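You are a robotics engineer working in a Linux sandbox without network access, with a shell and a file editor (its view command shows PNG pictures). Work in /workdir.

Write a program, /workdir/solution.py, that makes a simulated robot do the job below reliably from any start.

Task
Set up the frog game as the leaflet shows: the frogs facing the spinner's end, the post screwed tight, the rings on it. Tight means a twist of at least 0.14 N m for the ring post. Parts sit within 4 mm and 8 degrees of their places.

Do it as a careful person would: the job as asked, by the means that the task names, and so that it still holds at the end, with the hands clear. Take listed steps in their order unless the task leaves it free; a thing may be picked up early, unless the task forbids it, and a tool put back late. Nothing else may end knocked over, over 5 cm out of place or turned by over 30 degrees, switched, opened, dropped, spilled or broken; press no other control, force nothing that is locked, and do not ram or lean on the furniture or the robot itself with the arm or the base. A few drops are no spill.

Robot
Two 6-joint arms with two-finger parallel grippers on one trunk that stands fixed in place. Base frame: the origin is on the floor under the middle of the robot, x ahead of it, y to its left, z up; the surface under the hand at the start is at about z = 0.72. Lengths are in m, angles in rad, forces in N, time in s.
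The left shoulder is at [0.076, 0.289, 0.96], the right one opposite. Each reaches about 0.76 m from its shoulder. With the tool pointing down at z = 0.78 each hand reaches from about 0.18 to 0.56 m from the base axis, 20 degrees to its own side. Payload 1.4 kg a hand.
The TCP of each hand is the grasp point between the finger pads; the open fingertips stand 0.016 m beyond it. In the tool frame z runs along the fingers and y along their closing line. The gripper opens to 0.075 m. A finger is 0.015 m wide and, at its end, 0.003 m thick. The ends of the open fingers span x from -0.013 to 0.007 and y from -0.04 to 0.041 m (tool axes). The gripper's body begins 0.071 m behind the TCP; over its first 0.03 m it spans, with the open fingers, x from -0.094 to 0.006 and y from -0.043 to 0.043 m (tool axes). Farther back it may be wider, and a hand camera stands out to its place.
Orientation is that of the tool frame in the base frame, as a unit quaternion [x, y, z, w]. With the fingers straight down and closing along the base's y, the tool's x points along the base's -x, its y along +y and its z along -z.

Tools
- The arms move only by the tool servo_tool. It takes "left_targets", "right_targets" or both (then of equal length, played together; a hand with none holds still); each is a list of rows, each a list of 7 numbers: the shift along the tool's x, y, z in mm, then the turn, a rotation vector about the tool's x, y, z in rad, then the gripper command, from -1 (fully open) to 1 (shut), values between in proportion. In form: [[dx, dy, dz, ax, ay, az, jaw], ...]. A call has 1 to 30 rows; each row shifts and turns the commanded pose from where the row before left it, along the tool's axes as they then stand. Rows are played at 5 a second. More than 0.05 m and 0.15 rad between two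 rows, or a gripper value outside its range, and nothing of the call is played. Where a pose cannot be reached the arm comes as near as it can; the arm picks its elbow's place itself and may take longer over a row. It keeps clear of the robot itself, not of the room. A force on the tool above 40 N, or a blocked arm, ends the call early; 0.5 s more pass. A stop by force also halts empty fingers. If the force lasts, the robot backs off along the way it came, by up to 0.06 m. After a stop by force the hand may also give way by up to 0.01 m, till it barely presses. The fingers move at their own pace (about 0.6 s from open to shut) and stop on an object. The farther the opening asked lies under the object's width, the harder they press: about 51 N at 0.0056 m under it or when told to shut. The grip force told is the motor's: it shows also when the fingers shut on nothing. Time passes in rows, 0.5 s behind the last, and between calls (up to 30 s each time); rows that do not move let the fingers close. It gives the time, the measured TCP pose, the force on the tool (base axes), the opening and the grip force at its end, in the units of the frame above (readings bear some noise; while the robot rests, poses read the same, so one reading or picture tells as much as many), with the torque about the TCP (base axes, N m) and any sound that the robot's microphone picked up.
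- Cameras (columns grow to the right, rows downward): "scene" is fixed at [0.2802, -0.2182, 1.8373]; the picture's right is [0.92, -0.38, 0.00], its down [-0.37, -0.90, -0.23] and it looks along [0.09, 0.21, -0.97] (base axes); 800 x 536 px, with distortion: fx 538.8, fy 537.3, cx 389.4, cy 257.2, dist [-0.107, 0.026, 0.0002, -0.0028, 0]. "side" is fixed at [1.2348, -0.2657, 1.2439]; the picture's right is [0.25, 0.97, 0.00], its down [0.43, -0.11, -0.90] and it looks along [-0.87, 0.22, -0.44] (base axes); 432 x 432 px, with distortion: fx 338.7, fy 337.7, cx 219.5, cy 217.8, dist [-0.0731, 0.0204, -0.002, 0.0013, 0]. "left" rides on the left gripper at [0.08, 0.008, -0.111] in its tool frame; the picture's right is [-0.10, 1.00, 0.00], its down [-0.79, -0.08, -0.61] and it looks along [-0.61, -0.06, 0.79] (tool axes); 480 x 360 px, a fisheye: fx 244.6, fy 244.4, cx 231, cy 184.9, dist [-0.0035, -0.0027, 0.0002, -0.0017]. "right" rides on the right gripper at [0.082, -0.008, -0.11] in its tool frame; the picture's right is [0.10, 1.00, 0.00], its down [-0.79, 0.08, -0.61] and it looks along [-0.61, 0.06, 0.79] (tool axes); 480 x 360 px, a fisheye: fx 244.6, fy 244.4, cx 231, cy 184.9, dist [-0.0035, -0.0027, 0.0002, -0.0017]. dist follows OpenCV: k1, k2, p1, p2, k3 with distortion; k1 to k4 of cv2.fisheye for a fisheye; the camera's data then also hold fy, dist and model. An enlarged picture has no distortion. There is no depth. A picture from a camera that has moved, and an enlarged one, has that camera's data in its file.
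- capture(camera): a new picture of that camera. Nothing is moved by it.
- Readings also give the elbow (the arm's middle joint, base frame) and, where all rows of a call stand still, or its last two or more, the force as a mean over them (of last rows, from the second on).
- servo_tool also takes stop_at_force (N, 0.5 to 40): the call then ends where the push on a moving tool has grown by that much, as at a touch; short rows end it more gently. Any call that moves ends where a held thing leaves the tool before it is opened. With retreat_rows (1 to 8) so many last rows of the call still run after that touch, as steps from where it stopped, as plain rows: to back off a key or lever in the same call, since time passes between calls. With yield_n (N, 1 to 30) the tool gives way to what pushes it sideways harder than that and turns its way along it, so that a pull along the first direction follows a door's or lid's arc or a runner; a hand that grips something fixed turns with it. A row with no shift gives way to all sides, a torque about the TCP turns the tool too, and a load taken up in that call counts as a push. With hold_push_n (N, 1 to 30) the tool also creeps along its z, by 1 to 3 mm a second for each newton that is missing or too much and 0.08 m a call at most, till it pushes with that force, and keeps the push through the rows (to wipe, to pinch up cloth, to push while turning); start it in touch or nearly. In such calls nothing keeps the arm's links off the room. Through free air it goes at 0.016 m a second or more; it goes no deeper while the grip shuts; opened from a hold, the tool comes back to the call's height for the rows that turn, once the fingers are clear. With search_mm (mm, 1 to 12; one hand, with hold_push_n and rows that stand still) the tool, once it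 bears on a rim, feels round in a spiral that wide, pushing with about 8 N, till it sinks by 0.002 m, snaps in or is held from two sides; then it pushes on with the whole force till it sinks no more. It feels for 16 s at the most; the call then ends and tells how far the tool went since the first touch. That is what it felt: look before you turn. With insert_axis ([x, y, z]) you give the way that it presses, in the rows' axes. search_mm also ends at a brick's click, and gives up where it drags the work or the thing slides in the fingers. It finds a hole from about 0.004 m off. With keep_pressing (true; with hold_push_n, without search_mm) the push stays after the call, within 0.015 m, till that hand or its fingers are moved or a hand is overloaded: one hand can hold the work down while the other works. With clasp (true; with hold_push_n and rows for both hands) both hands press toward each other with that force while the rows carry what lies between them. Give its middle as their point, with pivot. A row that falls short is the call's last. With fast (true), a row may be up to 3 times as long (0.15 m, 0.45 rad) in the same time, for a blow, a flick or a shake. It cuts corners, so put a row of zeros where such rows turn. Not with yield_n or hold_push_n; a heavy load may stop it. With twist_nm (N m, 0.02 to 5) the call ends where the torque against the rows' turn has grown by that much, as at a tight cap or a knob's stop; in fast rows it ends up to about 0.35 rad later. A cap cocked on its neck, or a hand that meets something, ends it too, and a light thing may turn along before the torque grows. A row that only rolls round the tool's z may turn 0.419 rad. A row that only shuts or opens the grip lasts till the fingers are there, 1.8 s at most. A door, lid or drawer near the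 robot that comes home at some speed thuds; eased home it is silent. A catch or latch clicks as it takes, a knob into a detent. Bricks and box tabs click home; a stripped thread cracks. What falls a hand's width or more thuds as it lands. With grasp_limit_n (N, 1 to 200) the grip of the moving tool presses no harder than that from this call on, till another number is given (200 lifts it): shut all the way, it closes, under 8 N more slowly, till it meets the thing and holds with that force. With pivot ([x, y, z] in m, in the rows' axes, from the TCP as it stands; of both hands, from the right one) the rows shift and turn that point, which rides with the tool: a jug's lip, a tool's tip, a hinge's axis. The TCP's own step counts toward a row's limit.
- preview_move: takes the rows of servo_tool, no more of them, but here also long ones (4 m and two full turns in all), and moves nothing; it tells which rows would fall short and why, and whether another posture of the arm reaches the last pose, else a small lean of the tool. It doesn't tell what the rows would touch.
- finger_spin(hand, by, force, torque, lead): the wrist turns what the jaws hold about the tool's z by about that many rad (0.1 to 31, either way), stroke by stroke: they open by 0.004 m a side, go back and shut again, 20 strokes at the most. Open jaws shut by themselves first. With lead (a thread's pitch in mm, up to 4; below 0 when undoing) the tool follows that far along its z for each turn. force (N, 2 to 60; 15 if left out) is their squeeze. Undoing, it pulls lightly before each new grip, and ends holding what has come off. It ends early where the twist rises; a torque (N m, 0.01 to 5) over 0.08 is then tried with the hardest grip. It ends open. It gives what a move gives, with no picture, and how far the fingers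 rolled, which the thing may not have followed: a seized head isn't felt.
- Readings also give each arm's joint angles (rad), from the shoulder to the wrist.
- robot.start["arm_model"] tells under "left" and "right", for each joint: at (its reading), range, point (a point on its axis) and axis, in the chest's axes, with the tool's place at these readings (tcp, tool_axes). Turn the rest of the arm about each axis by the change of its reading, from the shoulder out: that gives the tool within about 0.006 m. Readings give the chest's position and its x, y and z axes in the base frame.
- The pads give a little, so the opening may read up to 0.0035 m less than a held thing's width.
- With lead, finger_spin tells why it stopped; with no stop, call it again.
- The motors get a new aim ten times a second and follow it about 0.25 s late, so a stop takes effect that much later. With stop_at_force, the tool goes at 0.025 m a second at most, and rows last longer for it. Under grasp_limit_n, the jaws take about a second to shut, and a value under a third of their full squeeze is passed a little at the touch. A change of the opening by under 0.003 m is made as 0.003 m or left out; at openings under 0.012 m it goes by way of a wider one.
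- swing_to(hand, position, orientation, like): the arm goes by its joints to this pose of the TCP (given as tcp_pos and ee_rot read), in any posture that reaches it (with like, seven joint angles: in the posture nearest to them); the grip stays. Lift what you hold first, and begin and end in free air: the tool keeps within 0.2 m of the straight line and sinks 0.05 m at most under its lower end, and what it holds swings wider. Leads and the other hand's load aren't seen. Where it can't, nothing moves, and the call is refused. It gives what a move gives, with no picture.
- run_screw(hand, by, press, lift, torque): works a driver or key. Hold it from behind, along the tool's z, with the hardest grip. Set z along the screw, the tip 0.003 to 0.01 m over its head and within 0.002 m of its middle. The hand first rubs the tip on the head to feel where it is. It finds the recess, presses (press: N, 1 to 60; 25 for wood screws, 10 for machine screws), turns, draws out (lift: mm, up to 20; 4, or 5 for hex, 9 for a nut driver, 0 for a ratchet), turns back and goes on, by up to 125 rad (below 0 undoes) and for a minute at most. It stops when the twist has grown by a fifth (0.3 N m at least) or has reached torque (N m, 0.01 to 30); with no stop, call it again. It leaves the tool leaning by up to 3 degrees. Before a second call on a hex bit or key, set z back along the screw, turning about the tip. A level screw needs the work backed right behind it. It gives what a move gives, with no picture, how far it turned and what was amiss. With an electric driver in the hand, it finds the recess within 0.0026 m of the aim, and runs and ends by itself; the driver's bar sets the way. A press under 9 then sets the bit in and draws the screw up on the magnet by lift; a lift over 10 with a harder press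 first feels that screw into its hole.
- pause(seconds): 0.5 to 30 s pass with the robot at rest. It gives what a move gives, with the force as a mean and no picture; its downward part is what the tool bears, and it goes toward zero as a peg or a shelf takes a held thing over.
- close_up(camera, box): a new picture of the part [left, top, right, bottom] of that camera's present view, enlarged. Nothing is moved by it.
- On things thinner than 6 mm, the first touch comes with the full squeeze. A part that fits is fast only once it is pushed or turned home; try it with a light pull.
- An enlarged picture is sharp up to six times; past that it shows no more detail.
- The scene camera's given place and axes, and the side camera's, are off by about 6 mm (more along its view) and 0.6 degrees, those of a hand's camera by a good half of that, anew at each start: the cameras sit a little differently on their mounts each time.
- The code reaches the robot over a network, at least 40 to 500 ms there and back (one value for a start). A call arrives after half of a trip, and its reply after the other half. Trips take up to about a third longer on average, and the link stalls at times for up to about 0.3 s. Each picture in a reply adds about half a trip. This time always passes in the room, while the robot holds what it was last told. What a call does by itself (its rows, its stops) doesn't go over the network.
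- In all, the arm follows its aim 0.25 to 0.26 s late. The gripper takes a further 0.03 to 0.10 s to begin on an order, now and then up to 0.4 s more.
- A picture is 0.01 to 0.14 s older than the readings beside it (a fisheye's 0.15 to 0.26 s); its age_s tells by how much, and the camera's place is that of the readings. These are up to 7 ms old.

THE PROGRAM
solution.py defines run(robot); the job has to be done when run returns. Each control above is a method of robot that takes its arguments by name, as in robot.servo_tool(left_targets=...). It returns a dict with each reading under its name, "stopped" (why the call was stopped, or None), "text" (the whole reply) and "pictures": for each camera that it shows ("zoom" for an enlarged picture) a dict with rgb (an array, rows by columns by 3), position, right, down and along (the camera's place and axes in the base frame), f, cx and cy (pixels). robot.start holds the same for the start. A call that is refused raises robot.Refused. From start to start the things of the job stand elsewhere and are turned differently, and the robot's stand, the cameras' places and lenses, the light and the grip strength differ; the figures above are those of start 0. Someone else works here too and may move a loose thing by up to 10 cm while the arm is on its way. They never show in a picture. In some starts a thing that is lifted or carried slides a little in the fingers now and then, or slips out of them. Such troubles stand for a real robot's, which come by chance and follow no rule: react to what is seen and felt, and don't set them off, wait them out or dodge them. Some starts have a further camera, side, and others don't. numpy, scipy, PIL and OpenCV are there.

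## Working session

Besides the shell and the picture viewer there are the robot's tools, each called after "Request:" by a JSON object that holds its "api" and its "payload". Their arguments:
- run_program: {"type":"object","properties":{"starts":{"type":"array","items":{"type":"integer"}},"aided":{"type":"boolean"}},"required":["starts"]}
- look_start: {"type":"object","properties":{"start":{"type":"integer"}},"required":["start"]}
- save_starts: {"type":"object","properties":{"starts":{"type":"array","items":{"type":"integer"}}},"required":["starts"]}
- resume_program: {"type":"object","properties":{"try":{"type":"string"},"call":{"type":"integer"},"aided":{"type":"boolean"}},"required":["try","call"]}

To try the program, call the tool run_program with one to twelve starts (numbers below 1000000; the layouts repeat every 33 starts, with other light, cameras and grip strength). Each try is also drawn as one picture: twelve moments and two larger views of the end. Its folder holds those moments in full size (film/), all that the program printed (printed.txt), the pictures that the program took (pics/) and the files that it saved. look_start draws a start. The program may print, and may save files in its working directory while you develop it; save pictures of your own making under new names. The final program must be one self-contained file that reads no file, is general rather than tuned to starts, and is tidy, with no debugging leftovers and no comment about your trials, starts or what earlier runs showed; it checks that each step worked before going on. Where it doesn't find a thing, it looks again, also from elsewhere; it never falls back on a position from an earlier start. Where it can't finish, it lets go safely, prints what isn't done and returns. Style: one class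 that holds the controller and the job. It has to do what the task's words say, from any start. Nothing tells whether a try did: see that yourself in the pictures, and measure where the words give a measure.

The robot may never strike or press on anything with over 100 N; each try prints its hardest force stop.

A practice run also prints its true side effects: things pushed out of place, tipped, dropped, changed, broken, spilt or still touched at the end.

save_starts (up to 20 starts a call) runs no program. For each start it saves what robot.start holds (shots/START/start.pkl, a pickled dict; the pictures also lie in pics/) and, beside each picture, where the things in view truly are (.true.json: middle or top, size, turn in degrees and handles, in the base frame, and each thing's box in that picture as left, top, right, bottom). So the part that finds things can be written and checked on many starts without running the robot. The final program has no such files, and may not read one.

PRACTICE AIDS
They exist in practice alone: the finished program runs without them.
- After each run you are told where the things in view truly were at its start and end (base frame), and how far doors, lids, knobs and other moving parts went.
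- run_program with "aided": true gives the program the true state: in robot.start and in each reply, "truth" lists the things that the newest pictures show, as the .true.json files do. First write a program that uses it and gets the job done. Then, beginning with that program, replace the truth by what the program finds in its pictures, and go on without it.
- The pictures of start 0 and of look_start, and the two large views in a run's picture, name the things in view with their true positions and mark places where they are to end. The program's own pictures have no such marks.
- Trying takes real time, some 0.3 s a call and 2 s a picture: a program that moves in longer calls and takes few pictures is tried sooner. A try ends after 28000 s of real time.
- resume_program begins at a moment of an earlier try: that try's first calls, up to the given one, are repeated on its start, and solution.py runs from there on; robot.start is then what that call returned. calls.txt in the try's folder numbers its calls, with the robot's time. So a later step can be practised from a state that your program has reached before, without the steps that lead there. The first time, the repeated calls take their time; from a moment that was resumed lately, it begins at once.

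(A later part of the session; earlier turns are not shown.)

```bash
cd /workdir && cat src/c_vision.py
```

```text
# ---------------------------------------------------------------- pictures

def camera_told(picture):
    axes = Rotation.from_matrix(np.array([picture['right'], picture['down'], picture['along']]).T).as_matrix()
    return pose(picture['position'], axes)


def make_view(picture, camera=None):
    """A pinhole picture with its camera's pose and a colour space in which edges are looked for."""
    rgb = np.ascontiguousarray(picture['rgb'], np.uint8)
    lab = cv2.cvtColor(cv2.GaussianBlur(rgb.astype(np.float32) / 255, (0, 0), 0.7), cv2.COLOR_RGB2LAB)
    return Record(rgb=rgb, lab=lab, f=float(picture['f']), centre=np.array([picture['cx'], picture['cy']], float),
                  camera=camera_told(picture) if camera is None else camera, size=np.array(rgb.shape[1::-1]), cache={})


def zoom_box(lens, points):
    """The box to enlarge so that it takes in these points, which are given in the frame of the lens's camera."""
    size = np.array(lens['rgb'].shape[1::-1], float)
    off = np.linalg.norm(points[:, :2], axis=1, keepdims=True) + 1e-9
    if lens.get('model') == 'fisheye':
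        radius, form = np.arctan2(off, points[:, 2:]), np.ones(2)
    else:
        radius, form = np.minimum(off / np.maximum(points[:, 2:], 0.05), 1.3), size / size[1]
    radius = radius * (1 + lens['dist'][0] * radius ** 2 + lens['dist'][1] * radius ** 4)
    uv = np.clip(lens['f'] * radius * points[:, :2] / off + [lens['cx'], lens['cy']], 0, size)
    half = np.clip(np.max(np.ptp(uv, axis=0) / form), size[0] / form[0] / 6, size[1] - 2) * form / 2
    middle = np.clip((uv.min(0) + uv.max(0)) / 2, half + 0.5, size - half - 0.5)
    return [float(v) for v in np.r_[middle - half, middle + half]]


def project(view, points):
    return view.f * points[..., :2] / np.maximum(points[..., 2:], 1e-3) + view.centre


def ramp(value, zero, one):
    return np.clip((value - zero) / (one - zero), 0, 1)


def likeness(lab, stuff):
    """How well colours suit a material, from 0 to 1."""
    light, chroma = lab[..., 0], np.hypot(lab[..., 1], lab[..., 2])
    strength = chroma / (light + 12)
    if stuff == 'black':
        return np.maximum(ramp(light, 48, 34), ramp(chroma, 24, 14))
    if stuff == 'mouth':
        return ramp(light, 48, 34) * ramp(lab[..., 1] - 0.7 * lab[..., 2], -1, 3)
    if stuff == 'paper':
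        return ramp(light, 30, 50) * ramp(strength, 0.3, 0.2)
    if stuff == 'steel':
        return 0.5 + 0.5 * ramp(strength, 0.4, 0.2)
    hue, width = HUES[stuff]
    off = np.abs(wrap(np.degrees(np.arctan2(lab[..., 2], lab[..., 1])) - hue, 360))
    return ramp(off, width + 10, width) * ramp(strength, 0.14, 0.30)


HUES = {'wood': (64, 16), 'green': (145, 26), 'blue': (284, 22), 'red': (32, 16), 'yellow': (88, 16),
        'brass': (88, 20), 'pale': (82, 22)}


def seen_edges(view, model, T, screens=()):
    """The edges of the model at T as they would lie in the picture; screens are models, with poses, in the way."""
    eye, world = view.camera[:3, 3], T
    T = inverse(view.camera) @ T
    edges = outline(model, inverse(T)[:3, 3])
    points = apply(T, edges.points)
    uv = project(view, points)
    keep = (points[:, 2] > 0.02) & np.all((uv > 4) & (uv < view.size - 5), axis=1)
    ahead = apply(world, edges.points)
    ahead += 3 * MM * unit(eye - ahead)
    for other, U in screens:
        back = inverse(U)
        keep[keep] = ~hidden(other, apply(back, ahead[keep]), apply(back, eye), 0.7 * MM)
    points, uv = points[keep], uv[keep]
    along = unit(project(view, points + 1e-4 * edges.along[keep] @ T[:3, :3].T) - uv)
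    normal = along[:, ::-1] * [1, -1]
    out = project(view, points + 1e-4 * edges.out[keep] @ T[:3, :3].T) - uv
    normal *= np.where(np.sum(normal * out, 1) < 0, -1, 1)[:, None]
    return Record(points=edges.points[keep], uv=uv, normal=normal, kind=edges.kind[keep], stuff=edges.stuff[keep],
                  share=len(uv) / max(len(keep), 1))


def edge_candidates(view, edges, reach):
    """Up to four colour steps across each edge sample: their offsets in pixels and how likely each is."""
    steps = np.arange(-reach - 4, reach + 5, dtype=np.float32)
    profile = 0
    for side in (-2, -1, 0, 1, 2):
        at = (edges.uv + side * edges.normal[:, ::-1] * [1, -1])[:, None] + steps[:, None] * edges.normal[:, None]
        profile = profile + cv2.remap(view.lab, at.astype(np.float32), None, cv2.INTER_LINEAR,
                                      borderMode=cv2.BORDER_REPLICATE) / 5
    slope = (profile[:, 2:] - profile[:, :-2]) / 2
    size = np.linalg.norm(slope, axis=2)
    before, here, after = size[:, 2:-4], size[:, 3:-3], size[:, 4:-2]
    like = np.zeros(profile.shape[:2], np.float32)
    for index in np.unique(edges.stuff):
        like[edges.stuff == index] = likeness(profile[edges.stuff == index], STUFFS[index])
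    inside = np.maximum(like[:, :-8], like[:, 2:-6])
    outside = np.minimum(like[:, 8:], like[:, 6:-2])
    shiny = edges.stuff[:, None] == STUFFS.index('steel')
    crease = (np.where(shiny | (slope[:, 3:-3, 0] < 0), 1.0, 0.6) * (0.04 + 0.96 * np.maximum(inside, outside))
              * (0.45 + 0.55 * np.minimum(inside, outside)))
    suits = np.where(edges.kind[:, None], (0.04 + 0.96 * inside) * (1 - 0.35 * outside), crease)
    worth = np.where((here > before) & (here >= after), suits * ramp(here, 0.5, 1.2) * here / (here + 2.0), 0)
    offset = steps[4:-4] + 0.5 * (before - after) / np.minimum(before - 2 * here + after, -1e-6)
    best = np.argsort(-worth, axis=1)[:, :4]
    worth = np.take_along_axis(worth, best, 1)
    return np.where(worth > 0, np.take_along_axis(offset, best, 1), 0), worth


def edge_slopes(view, T, points, normal):
    """How far edge points move across their edges, in pixels, for a nudge of the model."""
    q = apply(T, points)
    across = np.c_[normal, -np.sum(normal * q[:, :2], 1) / q[:, 2]] * (view.f / q[:, 2:]) @ T[:3, :3]
    return np.c_[across, np.cross(points, across)]


def spread(shifts, turns):
    """Information matrix for the given uncertainties in mm and degrees."""
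    return np.diag(1 / np.r_[np.broadcast_to(shifts, 3) * MM, np.broadcast_to(turns, 3) * DEG] ** 2)


NO_FIT = Record(T=None, support=0.0, count=0, share=0.0)


def refine(view, model, T, prior, trust, screens=(), blurs=(4.0, 2.0, 1.0, 0.7)):
    """Pulls the model at T onto the picture's edges, held to the pose prior by the information trust.

    All outlines may seem to swell or shrink a little, so that a thing's apparent width says little of its distance.
    """
    result = Record(**{**vars(NO_FIT), 'T': T})
    back = inverse(view.camera)
    pixel = pixel_size(view, apply(T, (model.low + model.high) / 2))
    held, swell = np.diag(np.full(7, (pixel / (0.25 * MM)) ** 2)), 0.0
    held[:6, :6] = trust
    for blur in np.unique(np.maximum(blurs, min(0.4 * MM / pixel, 2.0)))[::-1]:
        edges = seen_edges(view, model, T, screens)
        if len(edges.uv) < 8:
            return result
        offset, worth = edge_candidates(view, edges, int(2.5 * blur + 2))
        scale = 1 / (0.35 * (1 + len(edges.uv) / 40) ** 0.5 * max(1.0, blur)) ** 2
        for _ in range(4):
            moved = np.sum((project(view, apply(back @ T, edges.points)) - edges.uv) * edges.normal, 1)
            miss = offset - (moved + swell * edges.kind)[:, None]
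            pull = worth * np.exp(-0.5 * (miss / blur) ** 2)
            weight = pull.sum(1) / (pull.sum(1) + 0.15)
            miss = np.sum(pull * miss, 1) / (pull.sum(1) + 1e-9)
            J = np.c_[edge_slopes(view, back @ T, edges.points, edges.normal), edges.kind]
            step = np.linalg.solve(scale * (J.T * weight) @ J + held,
                                   scale * J.T @ (weight * miss) + held @ np.r_[gap(T, prior), -swell])
            T, swell = nudge(T, step[:6]), swell + step[6]
        result = Record(T=T, support=float(np.mean(np.minimum(pull.max(1) / 0.45, 1))), count=len(miss),
                        share=edges.share)
    return result


def edge_map(view, scale, stuff, sector):
    """Strength of the edges that face one of 16 ways and have the material behind them, in a shrunk picture."""
    if (scale, stuff, sector) in view.cache:
        return view.cache[scale, stuff, sector]
    if scale not in view.cache:
        lab = cv2.resize(view.lab, None, fx=1 / scale, fy=1 / scale, interpolation=cv2.INTER_AREA)
        gx, gy = cv2.Sobel(lab, cv2.CV_32F, 1, 0) / 8, cv2.Sobel(lab, cv2.CV_32F, 0, 1) / 8
        view.cache[scale] = lab, np.sum(gx * gx, 2), np.sum(gx * gy, 2), np.sum(gy * gy, 2)
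    lab, xx, xy, yy = view.cache[scale]
    if (scale, stuff) not in view.cache:
        view.cache[scale, stuff] = likeness(lab, STUFFS[stuff]).astype(np.float32)
    c, s = float(np.cos(sector * np.pi / 8)), float(np.sin(sector * np.pi / 8))
    square = np.maximum(c * c * xx + 2 * c * s * xy + s * s * yy, 0)
    size = np.sqrt(square)
    inside, outside = [cv2.warpAffine(view.cache[scale, stuff], np.float32([[1, 0, d * c], [0, 1, d * s]]),
                                      lab.shape[1::-1]) for d in (1.5, -1.5)]
    worth = size / (size + 3) * (square / (xx + yy + 0.3)) ** 3 * (0.05 + 0.95 * inside) * (1 - 0.4 * outside)
    view.cache[scale, stuff, sector] = cv2.GaussianBlur(worth, (0, 0), 0.7)
    return view.cache[scale, stuff, sector]


def slide(view, model, T, reach, scale, screens=(), most=200):
    """Slides the model's edges over the picture by up to reach pixels; gives the best score and that pose."""
    edges = seen_edges(view, model, T, screens)
    if len(edges.uv) < 8:
        return 0.0, T
    r = int(np.ceil(reach / scale))
    votes = np.zeros((2 * r + 1, 2 * r + 1), np.float32)
    chosen = np.unique(np.linspace(0, len(edges.uv) - 1, most).astype(int))
    sectors = np.round(np.arctan2(edges.normal[:, 1], edges.normal[:, 0]) * 8 / np.pi).astype(int) % 16
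    cells = np.round((edges.uv + 0.5) / scale - 0.5).astype(int)
    for stuff, sector, u, v in np.c_[edges.stuff, sectors, cells][chosen].tolist():
        worth = edge_map(view, scale, stuff, sector)
        part = worth[max(v - r, 0):v + r + 1, max(u - r, 0):u + r + 1]
        top, left = max(r - v, 0), max(r - u, 0)
        votes[top:top + part.shape[0], left:left + part.shape[1]] += part
    v, u = np.unravel_index(np.argmax(votes), votes.shape)
    depth = apply(inverse(view.camera) @ T, edges.points.mean(0))[2]
    return float(votes[v, u]) / (len(chosen) + 15), pose(view.camera[:3, :2] @ [u - r, v - r] * scale * depth / view.f) @ T


def pixel_size(view, point):
    return max(apply(inverse(view.camera), point)[2], 0.05) / view.f


def framed(view, points, margin):
    """Which points lie in the picture, at least margin (m) from its border."""
    points = apply(inverse(view.camera), points)
    uv = project(view, points)
    return np.minimum(uv, view.size - uv).min(-1) * np.maximum(points[..., 2], 0) / view.f > margin


def on_level(view, point, height):
    """Where the camera's ray through a point meets a height."""
    eye = view.camera[:3, 3]
    return eye + (point - eye) * (height - eye[2]) / min(point[2] - eye[2], -1e-3)


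def turned(T, angles, about=(0, 0, 0)):
    """T turned by each of the angles (degrees) about the upright through one of its points."""
    point = apply(T, about)
    return [pose(point) @ spin(Z * angle * DEG) @ pose(-point) @ T for angle in angles]


def in_frame(trust, T):
    """An information matrix in base axes, restated in the axes of T."""
    axes = np.kron(np.eye(2), T[:3, :3])
    return axes.T @ trust @ axes


def hunt(view, model, guesses, reach, trust, screens=(), step=0.0, level=True):
    """The best fit of a model within reach (m) of any of the guesses, which lie step degrees apart.

    With level, the model keeps the height of its guess till the last refinement.
    """
    middle, size = (model.low + model.high) / 2, np.linalg.norm(model.high - model.low)
    places = np.array([apply(guess, middle) for guess in guesses])
    pixel = pixel_size(view, places[0])
    screens = [(other, U) for other, U in screens if passes(
        other, apply(inverse(U), places), apply(inverse(U), view.camera[:3, 3]), reach + size / 2).any()]
    coarse = int(np.clip(round(min(size / pixel, 1.2 * view.size[1]) / 42), 2, 6))
    fine = (coarse + 1) // 2

    def slid(guess, pixels, scale):
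        score, T = slide(view, model, guess, pixels, scale, screens)
        at = apply(T, middle)
        return score, pose(on_level(view, at, apply(guess, middle)[2]) - at) @ T if level else T

    tries = sorted((slid(guess, reach / pixel, coarse) for guess in guesses), key=lambda t: -t[0])
    tries = [max((slid(U, 2 * coarse, fine) for U in turned(T, {-step / 3, 0, step / 3}, middle)), key=lambda t: t[0])
             for score, T in tries[:4] if score >= 0.7 * tries[0][0]]
    fits = [refine(view, model, T, T, in_frame(trust, T), screens, [b for b in (6, 4, 2.5, 1.4) if b <= 2 * fine] + [0.8])
            for score, T in tries if score >= 0.75 * max(t[0] for t in tries)]
    return max(fits, key=lambda fit: fit.support * fit.count / (fit.count + 20))


def seeds(view, stuff, radius, screens):
    """Rays (base axes) to the likeliest spots, outside the screens, for a thing of this material and size."""
    pixel = (view.camera[2, 3] - TABLE) / view.f / max(-view.camera[2, 2], 0.5)
    if stuff == 'steel':
        slopes = [cv2.Sobel(view.lab[..., 0], cv2.CV_32F, k, 1 - k) / 8 for k in (0, 1)]
        grey = cv2.erode(likeness(view.lab, stuff).astype(np.float32) * 2 - 1, np.ones((9, 9), np.uint8))
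        worth = grey * ramp(np.hypot(*slopes), 0.8, 2.5) * 2
    else:
        worth = likeness(view.lab, stuff).astype(np.float32)
    for model, T in screens:
        corners = apply(inverse(view.camera) @ T, model.corners)
        if corners[:, 2].min() > 0.02:
            hull = cv2.convexHull(np.clip(project(view, corners), -9e3, 9e3).astype(np.int32))
            cv2.fillConvexPoly(worth, hull, 0)
            cv2.polylines(worth, [hull], True, 0, int(6 * MM / pixel) + 1)
    worth = cv2.GaussianBlur(cv2.resize(worth, None, fx=0.25, fy=0.25, interpolation=cv2.INTER_AREA),
                             (0, 0), radius / pixel / 8)
    size = int(radius / pixel / 4) * 2 + 1
    v, u = np.nonzero((worth == cv2.dilate(worth, np.ones((size, size), np.uint8))) & (worth > 0.12))
    order = np.argsort(-worth[v, u])
    return np.c_[(np.c_[u, v][order] * 4 + 1.5 - view.centre) / view.f, np.ones(len(u))] @ view.camera[:3, :3].T
```

```bash
cd /workdir && cat src/g_look.py
```

```text
    # ------------------------------------------------------------ looking

    def shoot(self, arm, points):
        """An enlarged picture of these points, by an arm's camera or, with no arm, by the scene camera."""
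        name = arm.hand if arm else 'scene'
        camera = self.tool(arm) @ arm.mount if arm else self.scene
        reply = self.robot.close_up(camera=name, box=zoom_box(self.lenses[name], apply(inverse(camera), points)))
        return make_view(reply['pictures']['zoom'], camera)

    def screens(self, arm, without=()):
        """All that may hide something from a camera."""
        found = [(thing.kind.model, thing.T) for thing in self.things if not any(thing is t for t in without)]
        if arm:
            found.append((fingers_shape(round(max(arm.width, 0) / MM * 2) / 2), self.tool(arm)))
        return found

    def add(self, name, T):
        self.things.append(Record(kind=self.kinds[name], T=T, relief=None, placed=name == 'tray'))
        return self.things[-1]

    def update(self, thing, seen, about):
        """Shifts and turns a thing on its level to where a point of it was seen; the game moves as one."""
        before, after = apply(thing.T, about), apply(seen, about)
        change = shift(*after[:2]) @ spin(Z * turn_of(seen @ thing.T.T)[2]) @ shift(*-before[:2])
        for other in self.things:
            if other is thing or (thing.placed and other.placed):
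                other.T = change @ other.T

    def locate(self, arm, view, thing, reach, tilt=0.5):
        """Fits a standing thing within reach of where it is thought to be."""
        kind = thing.kind
        step = np.degrees(0.005 / kind.radius)
        count = int(min(reach / 0.008, 180 / step))
        screens = self.screens(arm, [thing])
        fit = hunt(view, kind.model, turned(thing.T, step * np.arange(-count, count + 1), kind.middle), reach,
                   spread((5, 5, 1.5), (tilt, tilt, step)), screens, step)
        fit.good = fit.support > kind.known and fit.count > 25
        self.note('locate ' + kind.name, view, kind.model, fit, screens, off=gap(thing.T, fit.T) / ([MM] * 3 + [DEG] * 3))
        return fit

    def find_large(self, view, name, middle, height, yaw):
        """Finds a large thing in the scene camera's overview: first about where it is looked for, then all over."""
        model = self.kinds[name].model
        screens = self.screens(None)
        for places, angles in (([(0, -0.1), (0, 0.1)], np.arange(-25, 26, 5)),
                               (itertools.product((-0.12, 0.12), (-0.45, -0.15, 0.15, 0.45)), np.arange(0, 360, 5))):
            guesses = [T for place in places for T in turned(pose((*np.add(middle, place), height)), yaw + angles)]
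            fit = hunt(view, model, guesses, 0.17, spread((30, 30, 8), (0.6, 0.6, 8)), screens, 5)
            if fit.support > 0.42:
                close = self.shoot(None, around(apply(fit.T, model.corners), 0.03))
                fit = refine(close, model, fit.T, fit.T, spread((10, 10, 8), (0.6, 0.6, 2)), screens, (6, 4, 2, 1.3, 0.8))
                if fit.support > 0.55:
                    return upright(pose(on_level(close, fit.T[:3, 3], height), fit.T[:3, :3]))
        raise RuntimeError(f'the {name} was not found')

    def survey(self):
        """Finds the tray, the deck and the two racks with what stands in them."""
        view = self.shoot(None, np.array(list(itertools.product((0.22, 0.7), (-0.45, 0.58), [TABLE]))))
        self.tray = self.add('tray', self.find_large(view, 'tray', (0.48, 0.05), TABLE, -90))
        middle = self.tray.T[:2, 3]
        self.deck = self.add('deck', self.find_large(view, 'deck', middle + (0, 0.3), TABLE + 30 * MM, -90))
        rack = self.add('rack', self.find_large(view, 'full rack', middle + (0.05, -0.25), TABLE, 0))
        for name, y in RACKED:
            self.add(name, rack.T @ shift(0, y * MM, 6 * MM))
        rack = self.add('leg rack', self.find_large(view, 'full leg rack', middle + (-0.15, 0.27), TABLE, -90))
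        for x in LEG_SLOTS:
            self.add('leg', rack.T @ shift(x * MM, 0, 5 * MM))

    def spot(self, view, screens, wanted):
        """Adds the things that a picture shows loose on the table, of the wanted kinds, and strikes them off."""
        for stuff in sorted({self.kinds[name].stuff for name in wanted}):
            radii = [self.kinds[name].radius for name in wanted if self.kinds[name].stuff == stuff]
            for ray in seeds(view, stuff, max(min(radii), 0.018), screens)[:2 + len(radii)]:
                best, enough = None, 0.68
                for name in dict.fromkeys(wanted):
                    kind = self.kinds[name]
                    if kind.stuff == stuff and (best is None or best[1].support < enough):
                        fit = self.fit_on_table(view, kind, ray, screens)
                        if fit.share > 0.45 and fit.support > kind.known + 0.3 * (1 - fit.share) and (
                                best is None or fit.support > best[1].support):
                            best = name, fit
                if best:
                    wanted.remove(best[0])
                    thing = self.add(best[0], best[1].T)
                    thing.T = resting(thing.kind, thing.T, view=view)
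                    screens = screens + [(thing.kind.model, thing.T)]
                    self.note('spot ' + best[0], view, thing.kind.model, best[1], at=thing.T[:3, 3] / MM)

    def fit_on_table(self, view, kind, ray, screens):
        """The best fit of a kind, in any of its rests and turned any way, about where a ray meets the table."""
        fits = []
        for rest in kind.rests:
            middle = apply(rest, kind.middle)
            place = on_level(view, view.camera[:3, 3] + ray, TABLE + middle[2])
            if not framed(view, place, 0.02):
                return NO_FIT
            period = next((a for a in (15, 60, 90, 180) if alike(kind, rest, spin(Z * a * DEG) @ rest)), 360)
            step = period / np.ceil(period * DEG * kind.radius / 0.007)
            guesses = turned(pose(place - middle) @ rest, np.arange(0, period, step), kind.middle)
            fits.append(hunt(view, kind.model, guesses, 0.02, spread((10, 10, 4), (1.5, 1.5, 10)), screens, step))
        return max(fits, key=lambda fit: fit.support)

    def search(self, wanted, focus):
        """Looks for loose things of these kinds, from the focus outward: by the scene camera, then by the hands'."""
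        wanted = list(wanted)
        for arm in self.arms:
            self.park(arm)
        spots = np.array(list(itertools.product(np.arange(0.2, 0.77, 0.02), np.arange(-0.56, 0.6, 0.02), [TABLE + 0.01])))
        spots = spots[headroom(self.maps(), spots)[2] > 0]
        far = np.linalg.norm(spots[:, :2] - focus, axis=1)
        left, behind = np.ones(len(spots), bool), ~self.in_sight(spots, self.scene[:3, 3])
        while wanted and left.any():
            near = left & (np.linalg.norm(spots - spots[left][np.argmin(far[left])], axis=1) < 0.2)
            middle = spots[near].mean(0)
            view = self.shoot(None, around(middle, 0.17))
            self.spot(view, self.screens(None), wanted)
            left &= ~framed(view, spots, 0.035) & (np.linalg.norm(spots - middle, axis=1) > 0.1)
            if np.count_nonzero(left & (far < 0.36)) < 12 or not wanted:
                break
        for left in (behind & (far < 0.45), np.ones(len(spots), bool)):
            for _ in range(6):
                if wanted and left.any():
                    crowd = (np.linalg.norm(spots[left, None] - spots[left], axis=2) < 0.07).sum(1)
                    middle = spots[left][np.argmax(crowd * (1 - far[left]))]
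                    left = left & (np.linalg.norm(spots - middle, axis=1) > 0.05)
                    arm = self.go_and_see(around(middle, 0.04), 0.28)
                    if arm:
                        view = self.shoot(arm, around(middle, 0.15))
                        self.spot(view, self.screens(arm), wanted)
                        left &= ~(framed(view, spots, 0.035) & self.in_sight(spots, view.camera[:3, 3]))
        return wanted

    def in_sight(self, points, eye, without=()):
        seen = np.ones(len(points), bool)
        for model, T in self.screens(None, without):
            seen &= ~hidden(model, apply(inverse(T), points), apply(inverse(T), eye), 2 * MM)
        return seen

    def go_and_see(self, points, distance, arms=None, without=(), avoid=()):
        """Takes a hand's camera to where it sees most of these points; gives that arm, if there is one."""
        options = []
        for arm in arms or self.arms:
            tools, joints = self.viewpoints(arm, points.mean(0), (distance, 1.25 * distance))
            costs = 0.3 * np.abs(joints - arm.q).max(1) + 3 * (1 + (tools[:, :3, :3] @ SIGHT)[:, 2])
            for k in np.argsort(costs)[:60:2]:
                eye = (tools[k] @ arm.mount)[:3, 3]
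                unseen = 1 - self.in_sight(points, eye, without).mean()
                again = sum(np.linalg.norm(eye - old) < 0.08 for old in avoid)
                options.append((costs[k] + 6 * unseen + 3 * again, len(options), arm, tools[k]))
        if options:
            _, _, arm, tool = min(options)
            self.take_over(arm)
            self.travel(arm, tool)
            return arm

    def viewpoints(self, arm, point, distances, margin=0.03, sight=SIGHT):
        """Tool poses in free air from which a line of sight of the arm's camera meets a point, and their joints."""
        toward = point - arm_base(arm.hand)
        swing = turn(Z * np.arctan2(toward[1], toward[0]))
        tools = []
        for tilt, lean, roll in itertools.product(range(0, 61, 15), (-24, 0, 24), range(-100, 101, 25)):
            axes = swing @ turn(-Y * tilt * DEG) @ turn(X * lean * DEG) @ turn(Z * roll * DEG) @ DOWN
            tools += [pose(point - axes @ (arm.mount[:3, 3] + distance * sight), axes) for distance in distances]
        tools = np.array(tools)
        q, room = self.joints(arm, tools)
        good = (room > 0.12) & ((tools[:, :3, :3] @ sight)[:, 2] < -0.6)
        good[good] = self.clearance(arm, tools[good], self.maps(), OPEN)[2] > margin
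        return tools[good], q[good]

    def fit_mount(self, arm):
        """Finds how the hand's camera truly sits, from where it sees the fingers."""
        tool, model = self.tool(arm), fingers_shape(round(arm.width / MM * 2) / 2)
        view = self.shoot(arm, apply(tool, around(model.rows[:, :3], 0.008)))
        fits = [hunt(view, model, [pose(view.camera[:3, 2] * depth * MM) @ tool], 6 * MM, spread(3, 0.4), level=False)
                for depth in (-6, -3, 0, 3, 6)]
        fit = max(fits, key=lambda fit: fit.support)
        self.note('mount', view, model, fit, at=(inverse(fit.T) @ view.camera)[:3, 3] / MM)
        if fit.support > arm.mount_support:
            arm.mount, arm.mount_support = inverse(fit.T) @ view.camera, fit.support

    def solve_offsets(self, arm, sightings):
        """Fits the joints' offsets and the shoulder's place to camera poses; gives each sighting's misfit."""
        weight = 1 / np.repeat((1.2 * MM, 0.25 * DEG), 3)
        for _ in range(4):
            info = np.diag(1 / np.repeat((0.05, 0.015), (6, 3)) ** 2)
            pull, misfits = -info @ np.r_[arm.offsets, arm.base], []
            for q, camera in sightings:
                tool, seen = self.tool(arm, q), camera @ inverse(arm.mount)
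                miss = weight * np.r_[(seen - tool)[:3, 3], turn_of(seen @ tool.T)]
                J = weight[:, None] * np.c_[arm_slopes(arm.hand, q + arm.offsets, tool[:3, 3] - arm.base), np.eye(6, 3)]
                info, pull = info + J.T @ J, pull + J.T @ miss
                misfits.append(np.linalg.norm(miss))
            step = np.linalg.solve(info, pull)
            arm.offsets, arm.base = arm.offsets + step[:6], arm.base + step[6:]
        return info, misfits

    def calibrate(self, arm):
        """Finds the errors of an arm's readings by looking at the tray from several sides."""
        self.take_over(arm)
        tray, sightings, tried = self.tray, [], []
        middle = apply(tray.T, (0, 0, 20 * MM))
        weight = 1 / np.repeat((1.2 * MM, 0.25 * DEG), 3)
        while len(tried) < 9:
            info, misfits = self.solve_offsets(arm, sightings)
            if len(sightings) >= 4:
                self.note('misfits', m=np.array(misfits))
                if max(misfits) < 6 and arm.mount_support > 0.55:
                    return
                del sightings[int(np.argmax(misfits))]
                continue
            for_mount = bool(sightings) and arm.mount_support < 0.85
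            if for_mount:
                tools, joints = self.viewpoints(arm, middle - 12 * MM * Z, (0.23, 0.26), sight=unit(-arm.mount[:3, 3]))
            else:
                tools, joints = self.viewpoints(arm, middle, (0.25, 0.3), 0.05)
            gains = []
            for T, q in zip(tools, joints):
                J = weight[:, None] * np.c_[arm_slopes(arm.hand, q, T[:3, 3]), np.eye(6, 3)]
                gains.append(np.linalg.slogdet(info + J.T @ J)[1] - 0.6 * np.abs(q - arm.q).max()
                             - 9 * sum(np.abs(q - old).max() < 0.3 for old in tried))
            best = int(np.argmax(gains))
            tried.append(joints[best])
            self.travel(arm, tools[best], 52 * MM)
            if for_mount:
                self.fit_mount(arm)
            view = self.shoot(arm, apply(tray.T, tray.kind.model.corners))
            fit = hunt(view, tray.kind.model, turned(tray.T, (-8, -4, 0, 4, 8)), 0.06, spread(20, 4),
                       self.screens(arm, [tray]), 4, level=False)
            self.note('cal', view, tray.kind.model, fit)
            if fit.support > 0.6 and fit.share > 0.25:
                sightings.append((arm.q, tray.T @ inverse(fit.T) @ view.camera))
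        raise RuntimeError(f'the {arm.hand} arm could not be calibrated')
```

```bash
cd /workdir && cat src/h_handle.py src/i_job.py dev/hooks.py dev/p8.py dev/p3.py build.py
```

```text
    # ------------------------------------------------------------ planning

    def rate(self, arm, tools, openings, lift, maps):
        """What it costs to work at each tool pose, coming from lift above it; infinite where the arm cannot."""
        room = np.minimum(self.joints(arm, tools)[1], self.joints(arm, shift(z=lift) @ tools)[1])
        costs = np.full(len(tools), np.inf)
        good = np.flatnonzero(room > 0.04)
        if len(good):
            free = self.clearance(arm, tools[good], maps, openings[good]) > 0
            costs[good] = np.where(free[0], 2.0 * ~free[1] + 0.5 * ~free[2] + 0.2 / room[good]
                                   + 2 * (1 + tools[good, 2, 2]), np.inf)
        return costs

    def rate_places(self, arm, kind, places, lift, maps, grips=None, letting_go=False):
        """The cost of each grip (columns) at each place of a part (rows)."""
        grips = np.arange(len(kind.grips)) if grips is None else grips
        openings = kind.widths[grips] + LET_GO if letting_go else kind.openings[grips]
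        tools = (np.asarray(places)[:, None] @ kind.grips[grips]).reshape(-1, 4, 4)
        return self.rate(arm, tools, np.tile(openings, len(places)), lift, maps).reshape(len(places), -1)

    def plan(self, thing, step):
        """The cheapest way to begin taking a thing to its place: straight there, or to a rest for a new grip."""
        kind, maps = thing.kind, self.maps([thing])
        goals = step.base.T @ step.place @ step.turns
        picks = [self.rate_places(arm, kind, [thing.T], HOVER, maps)[0] + kind.costs for arm in self.arms]
        puts = [self.rate_places(arm, kind, goals, step.lift, maps, letting_go=True) + step.costs for arm in self.arms]
        best = Record(cost=np.inf)
        for arm, pick, put in zip(self.arms, picks, puts):
            turn_index, grip = np.unravel_index(np.argmin(pick + put), put.shape)
            cost = pick[grip] + put[turn_index, grip] + 0.3 * arm.parked
            if cost < best.cost:
                best = Record(cost=cost, thing=thing, arm=arm, grip=grip, turn=step.turns[turn_index], rest=None)
        if best.cost > 7 and kind.name not in (*BOARDS, 'deck'):
            best = min(best, self.plan_rest(thing, picks, [put.min(0) for put in puts], maps), key=lambda p: p.cost)
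        return best

    def plan_rest(self, thing, picks, puts, maps):
        """The best place on the table to set a thing down, so that it can be taken again by a grip that suits."""
        kind = thing.kind
        spots = self.free_spots(thing)
        rests = np.array([pose(spot) @ S @ rest for spot in spots for S in turns(Z, 12) for rest in kind.rests])
        onward = np.full(len(rests), np.inf)
        for arm, put in zip(self.arms, puts):
            grips = np.argsort(put)[:min(np.isfinite(put).sum(), 24)]
            if len(grips) and len(rests):
                onward = np.minimum(onward, (self.rate_places(arm, kind, rests, HOVER, maps, grips) + put[grips]).min(1))
        chosen = np.argsort(onward)[:min(np.isfinite(onward).sum(), 150)]
        best = Record(cost=np.inf)
        for arm, pick in zip(self.arms, picks):
            grips = np.flatnonzero(np.isfinite(pick))
            if len(grips) and len(chosen):
                costs = (self.rate_places(arm, kind, rests[chosen], HOVER, maps, grips, letting_go=True)
                         + pick[grips] + onward[chosen, None] + 2)
                k, g = np.unravel_index(np.argmin(costs), costs.shape)
                if costs[k, g] < best.cost:
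                    best = Record(cost=costs[k, g], thing=thing, arm=arm, grip=grips[g], rest=rests[chosen[k]])
        return best

    def free_spots(self, thing):
        """Up to 14 roomy spots, well apart, on the part of the table where the kit was laid out."""
        taken = (self.maps([thing])[0] > TABLE + MM) | ~self.mat
        room = cv2.distanceTransform((~taken).astype(np.uint8), cv2.DIST_L2, 5) * CELL
        places = (np.indices(MAP_SIZE).transpose(1, 2, 0) + 0.5) * CELL + MAP_LOW
        worth = np.where(room > thing.kind.radius + 0.004, np.minimum(room, 0.07) + 0.1 - 0.1 * places[..., 0], 0)
        spots = []
        while len(spots) < 14 and worth.max() > 0:
            spot = places[np.unravel_index(np.argmax(worth), worth.shape)]
            worth[np.linalg.norm(places - spot, axis=2) < 0.05] = 0
            spots.append((*spot, TABLE))
        return spots

    def mark_mat(self):
        """Notes the area among the things as they were found: that much is surely table."""
        corners = np.concatenate([apply(thing.T, thing.kind.model.corners)[:, :2] for thing in self.things])
        self.mat = np.zeros(MAP_SIZE, np.uint8)
        cv2.fillConvexPoly(self.mat, cv2.convexHull(((corners - MAP_LOW) / CELL).astype(np.int32)[:, ::-1].copy()), 1)
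        self.mat = self.mat > 0

    # ------------------------------------------------------------ taking and setting down

    def reach_over(self, arm, T, lift):
        """A tool pose raised by lift, or by as much of it as the arm can."""
        tools = np.array([shift(z=z) @ T for z in np.linspace(lift, 0, 9)])
        return tools[np.argmax(self.joints(arm, tools)[1] > 0.03)]

    def take(self, plan):
        """Looks at a thing from over its grip and takes it; False if it lies otherwise than was planned for."""
        arm, thing = plan.arm, plan.thing
        kind = thing.kind
        grip, width, opening = kind.grips[plan.grip], kind.widths[plan.grip], kind.openings[plan.grip]
        lift = np.clip(apply(thing.T, kind.model.corners)[:, 2].max() + 0.012 - apply(thing.T @ grip, PAD * MM)[2],
                       0.03, 0.065)
        hover = self.reach_over(arm, thing.T @ grip, lift)
        wide = max(opening, 60 * MM)
        self.take_over(arm)
        self.travel(arm, hover, wide if self.clearance(arm, hover[None], self.maps(), wide)[1] > 0 else opening)
        view = self.shoot(arm, around(apply(thing.T, kind.model.corners), 0.02))
        fit = self.locate(arm, view, thing, 0.014, 1.0)
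        if not fit.good:
            raise RuntimeError(f'the {kind.name} is not where it was')
        moved = gap(thing.T @ grip, fit.T @ grip)
        self.update(thing, fit.T, grip[:3, 3])
        goal = fit.T @ grip
        if np.linalg.norm(moved[:3]) > 0.015 or np.linalg.norm(moved[3:]) > 0.15 or not np.isfinite(
                self.rate(arm, goal[None], np.array([opening]), 0.02, self.maps([thing]))[0]):
            return False
        self.glide(arm, pose(Z * (hover - goal)[2, 3]) @ goal, speed=0.5, opening=opening)
        self.glide(arm, goal, speed=0.4)
        self.settle(arm, goal, 1.3 * MM)
        self.note('at grip', miss=gap(goal, self.tool(arm)) / ([MM] * 3 + [DEG] * 3))
        self.jaws(arm, 0.0)
        self.note('shut', width=arm.width / MM, miss=gap(goal, self.tool(arm)) / ([MM] * 3 + [DEG] * 3))
        if not -4 * MM < arm.width - width < 2 * MM:
            self.jaws(arm, opening)
            self.glide(arm, hover, speed=0.5)
            raise RuntimeError(f'the grip missed the {kind.name}')
        arm.grip = arm.taken = inverse(nudge(grip, gap(goal, self.tool(arm)) * (1, 0, 1, 0, 1, 0)))
        arm.held, arm.idle_bias, arm.held_width = thing, arm.bias, width
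        thing.placed, thing.height = False, None
        arm.aim = arm.q
        self.glide(arm, self.reach_over(arm, self.tool(arm), 0.04), speed=0.35)
        return True

    def see_held(self, arm, view):
        """Corrects the pose of the held thing in the hand: a little, or much if it has clearly slid along the pads."""
        kind, tool = arm.held.kind, self.tool(arm)
        slopes = np.eye(6)
        slopes[:3, 3:] = np.cross(np.eye(3), apply(inverse(arm.taken), PAD * MM)).T
        slopes = np.kron(np.eye(2), arm.taken[:3, :3]) @ slopes
        screens = [(fingers_shape(round(arm.width / MM * 2) / 2), tool)]
        T = tool @ arm.taken
        fit, slid = [refine(view, kind.model, T, T, slopes.T @ trust @ slopes, screens, blurs) for trust, blurs in (
            (spread((1.2, 0.4, 1.5), (0.4, 0.5, 0.4)), (4, 2.5, 1.5, 0.8)),
            (spread((4, 0.4, 4), (0.5, 4, 0.5)), (12, 8, 5, 3, 2, 1.3, 0.8)))]
        if slid.support > max(fit.support + 0.035, 0.45):
            fit, arm.taken = slid, inverse(tool) @ slid.T
        self.note('held ' + kind.name, view, kind.model, fit, screens, off=gap(T, fit.T) / ([MM] * 3 + [DEG] * 3), slid=fit is slid)
        if fit.support > 0.45:
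            arm.grip = inverse(tool) @ fit.T
        arm.held.T = tool @ arm.grip

    def let_go(self, arm, T):
        """Opens the hand round a thing that now rests at T, and rises clear of it."""
        thing, arm.held, arm.bias = arm.held, None, arm.idle_bias
        thing.T = T
        self.relax(arm, min(arm.held_width + LET_GO, OPEN))
        lift = apply(T, thing.kind.model.corners)[:, 2].max() + 0.015 - apply(self.tool(arm), PAD * MM)[2]
        arm.aim = arm.q
        self.glide(arm, self.reach_over(arm, self.tool(arm), np.clip(lift, 0.03, 0.07)), speed=0.4)

    def set_down(self, arm, T):
        """Stands the held thing on the table at T."""
        kind = arm.held.kind
        self.travel(arm, shift(z=0.02) @ T @ inverse(arm.grip))
        self.see_held(arm, self.shoot(arm, around(apply(self.tool(arm) @ arm.grip, kind.model.corners), 0.015)))
        self.glide(arm, shift(z=0.006) @ T @ inverse(arm.grip), speed=0.3)
        self.press(arm, (T, np.zeros(6), 2), (T, wrench(-1.5 * T[2, :3], kind.middle), 2))
        self.let_go(arm, resting(kind, self.tool(arm) @ arm.grip))

    # ------------------------------------------------------------ putting parts in

    def aim_at(self, arm, step, turn_, over):
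        """Looks at the held part and at its place, and brings it to over(place); gives the place as this arm sees it."""
        kind = arm.held.kind
        goal = step.base.T @ step.place @ turn_
        for _ in range(3):
            held = apply(self.tool(arm) @ arm.grip, kind.model.corners)
            view = self.shoot(arm, np.r_[held, around(apply(goal, kind.model.corners), 0.03)])
            self.see_held(arm, view)
            fit = self.locate(arm, view, step.base, 0.01, 0.3)
            if not fit.good:
                raise RuntimeError(f'the place of the {kind.name} is not seen')
            self.update(step.base, fit.T, step.place[:3, 3])
            goal = fit.T @ step.place @ turn_
            tool = over(goal) @ inverse(arm.grip)
            way = np.linalg.norm((tool - self.tool(arm))[:2, 3])
            self.glide(arm, tool, speed=0.4)
            if way < 5 * MM:
                break
        self.settle(arm, tool, 1.5 * MM)
        return goal

    def insert(self, arm, step, turn_, attempt):
        """Puts the held part into its socket corner first: it lands leaning and short, and slides in along y, then x."""
        kind = arm.held.kind
        depth, half, lean, skew = ENTRIES[kind.name]
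        depth, half, lean = depth * MM, np.array(half) * MM, np.array(lean) * DEG

        def entering(place, sides, back, height, share, twist=1.0):
            corner = np.r_[sides * half, 0]
            tilt = spin(Z * twist * skew * DEG * sides.prod()) @ spin(np.r_[(sides * lean * share)[::-1] * (-1, 1), 0])
            return place @ pose(corner + np.r_[-SHORT * sides * back, height]) @ tilt @ pose(-corner)

        goal = step.base.T @ step.place @ turn_
        ways = np.array(list(itertools.product((1, -1), repeat=2)))
        tools = np.array([entering(goal, sides, 1, depth, 1) @ inverse(arm.grip) for sides in ways])
        costs = self.rate(arm, tools, np.full(4, arm.width), 0.01, self.maps())
        sides = ways[np.argsort(costs)[attempt % max(1, np.isfinite(costs).sum())]]
        self.travel(arm, entering(goal, sides, 1, depth + 0.012, 1) @ inverse(arm.grip))
        goal = self.aim_at(arm, step, turn_, lambda place: entering(place, sides, 1, depth + 0.004, 1))
        low, high = np.r_[sides * half, 0], np.r_[sides * half * (-1, 1), 0]
        along, across, down = SIDE_PUSH * sides[0] * X, SIDE_PUSH * sides[1] * Y, -DOWN_PUSH * Z

        def height(point):
            return apply(inverse(goal) @ self.tool(arm) @ arm.grip, point)[2]

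        def tell(tag):
            T = inverse(goal) @ self.tool(arm) @ arm.grip
            self.note(tag, low=(apply(T, low) - low) / MM * np.r_[sides, 1], high=(apply(T, high) - high) / MM * np.r_[sides, 1],
                      rot=turn_of(T) / DEG, sides=sides)
        tell('over')
        self.press(arm, (entering(goal, sides, 1, depth - 2 * MM, 1), np.zeros(6), 2),
                   (entering(goal, sides, 1, depth - 2 * MM, 1), wrench(0.7 * down, low), 2))
        tell('landed')
        level = height(low)
        drop = min((2 * half[0] - SHORT) * lean[0], 0.7 * depth)
        self.press(arm, (entering(goal, sides, (1, 0), level - MM, 1), wrench(down + across, low), SWEEP))
        tell('swept')
        self.press(arm, (entering(goal, sides, (1, 0), level - drop, (1, 0)), wrench(down + across / 2, low * (0, 1, 0)), 5))
        tell('upright')
        self.press(arm, (entering(goal, sides, 0, level - drop, (1, 0)), wrench(down + along, low * (0, 1, 0)), SWEEP))
        tell('along')
        twist = -skew * sides.prod() * TWIST * np.eye(6)[5]
        self.press(arm, (entering(goal, sides, 0, level - drop - MM, 0, 0), wrench(down + along / 2, high / 2) + twist, SWEEP))
        tell('level')
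        if max(height(low), height(high)) < level - 2 * MM:
            self.press(arm, (goal, wrench(down), int(depth / 0.006) + 1))
            tell('home')
            if max(height(low), height(high)) < level - 0.6 * depth:
                return True
        self.relax(arm)
        self.glide(arm, shift(z=depth + 0.01) @ goal @ inverse(arm.grip), speed=0.3)
        return False

    # ------------------------------------------------------------ the job

    def make_step(self, name, base, place):
        kind = self.kinds[name]
        depth = ENTRIES[name][0] * MM if name in ENTRIES else 0.015
        return Record(kind=kind, base={'tray': self.tray, 'deck': self.deck}[base], place=place, turns=kind.symmetry,
                      lift=depth + 0.012, costs=np.zeros(len(kind.grips)))

    def fetch(self, step):
        """Gets a part for a step into a hand, with a grip that serves at its place."""
        for _ in range(6):
            loose = [thing for thing in self.things if thing.kind is step.kind and not thing.placed]
            plan = min((self.plan(thing, step) for thing in loose), key=lambda plan: plan.cost)
            if not np.isfinite(plan.cost):
                raise RuntimeError(f'no way was found to take the {step.kind.name} to its place')
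            self.note('plan ' + step.kind.name, hand=plan.arm.hand, cost=plan.cost, rest=plan.rest is not None,
                      tilt=np.degrees(np.arccos(-(plan.thing.T @ step.kind.grips[plan.grip])[2, 2])))
            if self.take(plan):
                if plan.rest is None:
                    return plan
                self.set_down(plan.arm, plan.rest)
        raise RuntimeError(f'the {step.kind.name} could not be taken')

    def do_step(self, step):
        plan = self.fetch(step)
        arm, thing = plan.arm, plan.thing
        for attempt in range(4):
            if self.insert(arm, step, plan.turn, attempt):
                break
        else:
            raise RuntimeError(f'the {step.kind.name} did not go in')
        self.let_go(arm, step.base.T @ step.place @ plan.turn)
        thing.placed = True

    def prepare(self):
        for arm in self.arms:
            self.park(arm)
        self.survey()
        self.search(['ring'] * 4 + ['small frog'] * 2 + ['large frog', 'post', 'spinner'], self.tray.T[:2, 3] - (0.05, 0.27))
        self.mark_mat()
        for arm in self.arms:
            self.calibrate(arm)

import pickle as _pickle, time as _time
np.set_printoptions(precision=2,suppress=True,linewidth=170)
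LOG=[]
class Spy:
    def __init__(s,robot): s.r=robot; s.start=robot.start; s.Refused=robot.Refused; s.n=0; s.game=None; s.clock=robot.start.get('clock',0)
    def __getattr__(s,name):
        f=getattr(s.r,name)
        def g(**kw):
            r=f(**kw); s.n+=1; s.clock=r.get('clock',s.clock)
            LOG.append(dict(n=s.n,call=name,kw=kw,reply={k:v for k,v in r.items() if k!='pictures'},
                 arms={a.hand:{k:getattr(a,k,None) for k in('aim','bias','slack','command','offsets','base','mount')} for a in s.game.arms} if s.game else None))
            return r
        return g
def _draw(view,model,T,screens=(),s=1.5,img=None,col=None):
    im=cv2.resize(view.rgb[...,::-1],None,fx=s,fy=s,interpolation=cv2.INTER_CUBIC) if img is None else img
    e=seen_edges(view,model,T,screens)
    for uv,n,k in zip(e.uv,e.normal,e.kind):
        q=(uv+0.5)*s-0.5;t=n[::-1]*[1,-1]*0.8
        cv2.line(im,tuple(np.round((q-t)*16).astype(int)),tuple(np.round((q+t)*16).astype(int)),col or ((255,0,255) if k else (255,255,0)),1,cv2.LINE_AA,4)
    return im
_trace=open('trace.txt','w')
def trace(*a):
    print(*a,file=_trace,flush=True)
def _note(self,tag,view=None,model=None,fit=None,screens=(),**more):
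    n=self.robot.n
    text=' '.join(f'{k}={np.round(v,2) if isinstance(v,(float,np.ndarray)) else v}' for k,v in more.items())
    if fit is not None:text=f'sup={fit.support:.2f} n={fit.count} sh={fit.share:.2f} '+text
    trace(f"[{n} {self.reply['clock']:.0f}s] {tag} {text}")
    if view is not None:
        view.drawn=_draw(view,model,fit.T,screens,img=getattr(view,'drawn',None))
        cv2.imwrite(f'v{n:04d}.jpg',view.drawn)
        _pickle.dump(dict(rgb=view.rgb,f=view.f,centre=view.centre,camera=view.camera,T=fit.T,things=[(t.kind.name,t.T) for t in self.things],
            arms={a.hand:(self.tool(a),a.width) for a in self.arms}),open(f'v{n:04d}.pkl','wb'))
FrogGame.note=_note
import glob as _glob, io as _io, os as _os, traceback as _tb
class _P(_pickle.Pickler):
    def persistent_id(s,o):
        return s.ids.get(id(o))
class _U(_pickle.Unpickler):
    def persistent_load(s,k): return s.kinds[k]
def checkpoint(g,tag):
    st={k:v for k,v in vars(g).items() if k not in('robot','kinds')};st['reply']={k:v for k,v in g.reply.items() if k!='pictures'}
    with open(f"ck_{g.robot.n:04d}_{tag}_{g.robot.clock:.2f}.pkl",'wb') as f:
        p=_P(f);p.ids={id(k):n for n,k in g.kinds.items()};p.dump((g.robot.n,tag,st))
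    _pickle.dump(LOG,open('log.pkl','wb'));trace(f'== checkpoint {tag} call {g.robot.n} cpu {_time.process_time():.0f}')
def begin(robot):
    spy=Spy(robot);clock=robot.start.get('clock',0)
    if clock>0:
        s=_os.getcwd().split('_start')[-1].split('_')[0]
        f=min(sorted(_glob.glob(f'/workdir/runs/*_start{s}/ck_*.pkl'))[::-1],key=lambda f:abs(float(f[:-4].split('_')[-1])-clock))
        assert abs(float(f[:-4].split('_')[-1])-clock)<1.0,(f,clock)
        g=FrogGame.__new__(FrogGame);g.robot=spy;g.kinds=make_kinds()
        u=_U(open(f,'rb'));u.kinds=g.kinds;spy.n,tag,st=u.load();vars(g).update(st);spy.game=g;trace('resumed',f);g.plate=relief(trunk_shape(),np.eye(4))
        for a in g.arms:a.push=getattr(a,'push',np.zeros(6))
        for t in g.things:t.relief=None
        return g,tag
    g=FrogGame(spy);spy.game=g
    return g,None
INDEX=0
def run(robot):
    g,tag=begin(robot)
    try:
        step=g.make_step(*STEPS[INDEX])
        plan=g.fetch(step);arm=plan.arm
        g.held_plan=Record(turn=plan.turn,hand=arm.hand)
        checkpoint(g,'held')
        for k in range(8):
            ok=g.insert(arm,step,plan.turn,k);trace('RESULT',k,ok)
            if ok:
                g.relax(arm);g.glide(arm,shift(z=0.04)@g.tool(arm),speed=0.3)
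    except RuntimeError as e: print('FAILED',e);trace(_tb.format_exc())
    finally:_pickle.dump(LOG,open('log.pkl','wb'))
STOP=6
def run(robot):
    g,tag=begin(robot)
    try:
        if tag is None:g.prepare();tag=0;checkpoint(g,0)
        for k in range(tag,STOP):
            g.do_step(g.make_step(*STEPS[k]));checkpoint(g,k+1)
    except RuntimeError as e: print('FAILED',e);trace(_tb.format_exc())
    finally:_pickle.dump(LOG,open('log.pkl','wb'))
import sys,glob
src=''.join(open(f).read() for f in sorted(glob.glob('/workdir/src/*.py')))
if len(sys.argv)>1:
    src+='\n\n'+open('/workdir/dev/hooks.py').read()+'\n\n'+open(f'/workdir/dev/{sys.argv[1]}.py').read()
open('/workdir/solution.py','w').write(src)
compile(src,'s','exec');print(src.count('\n'),'lines')
```

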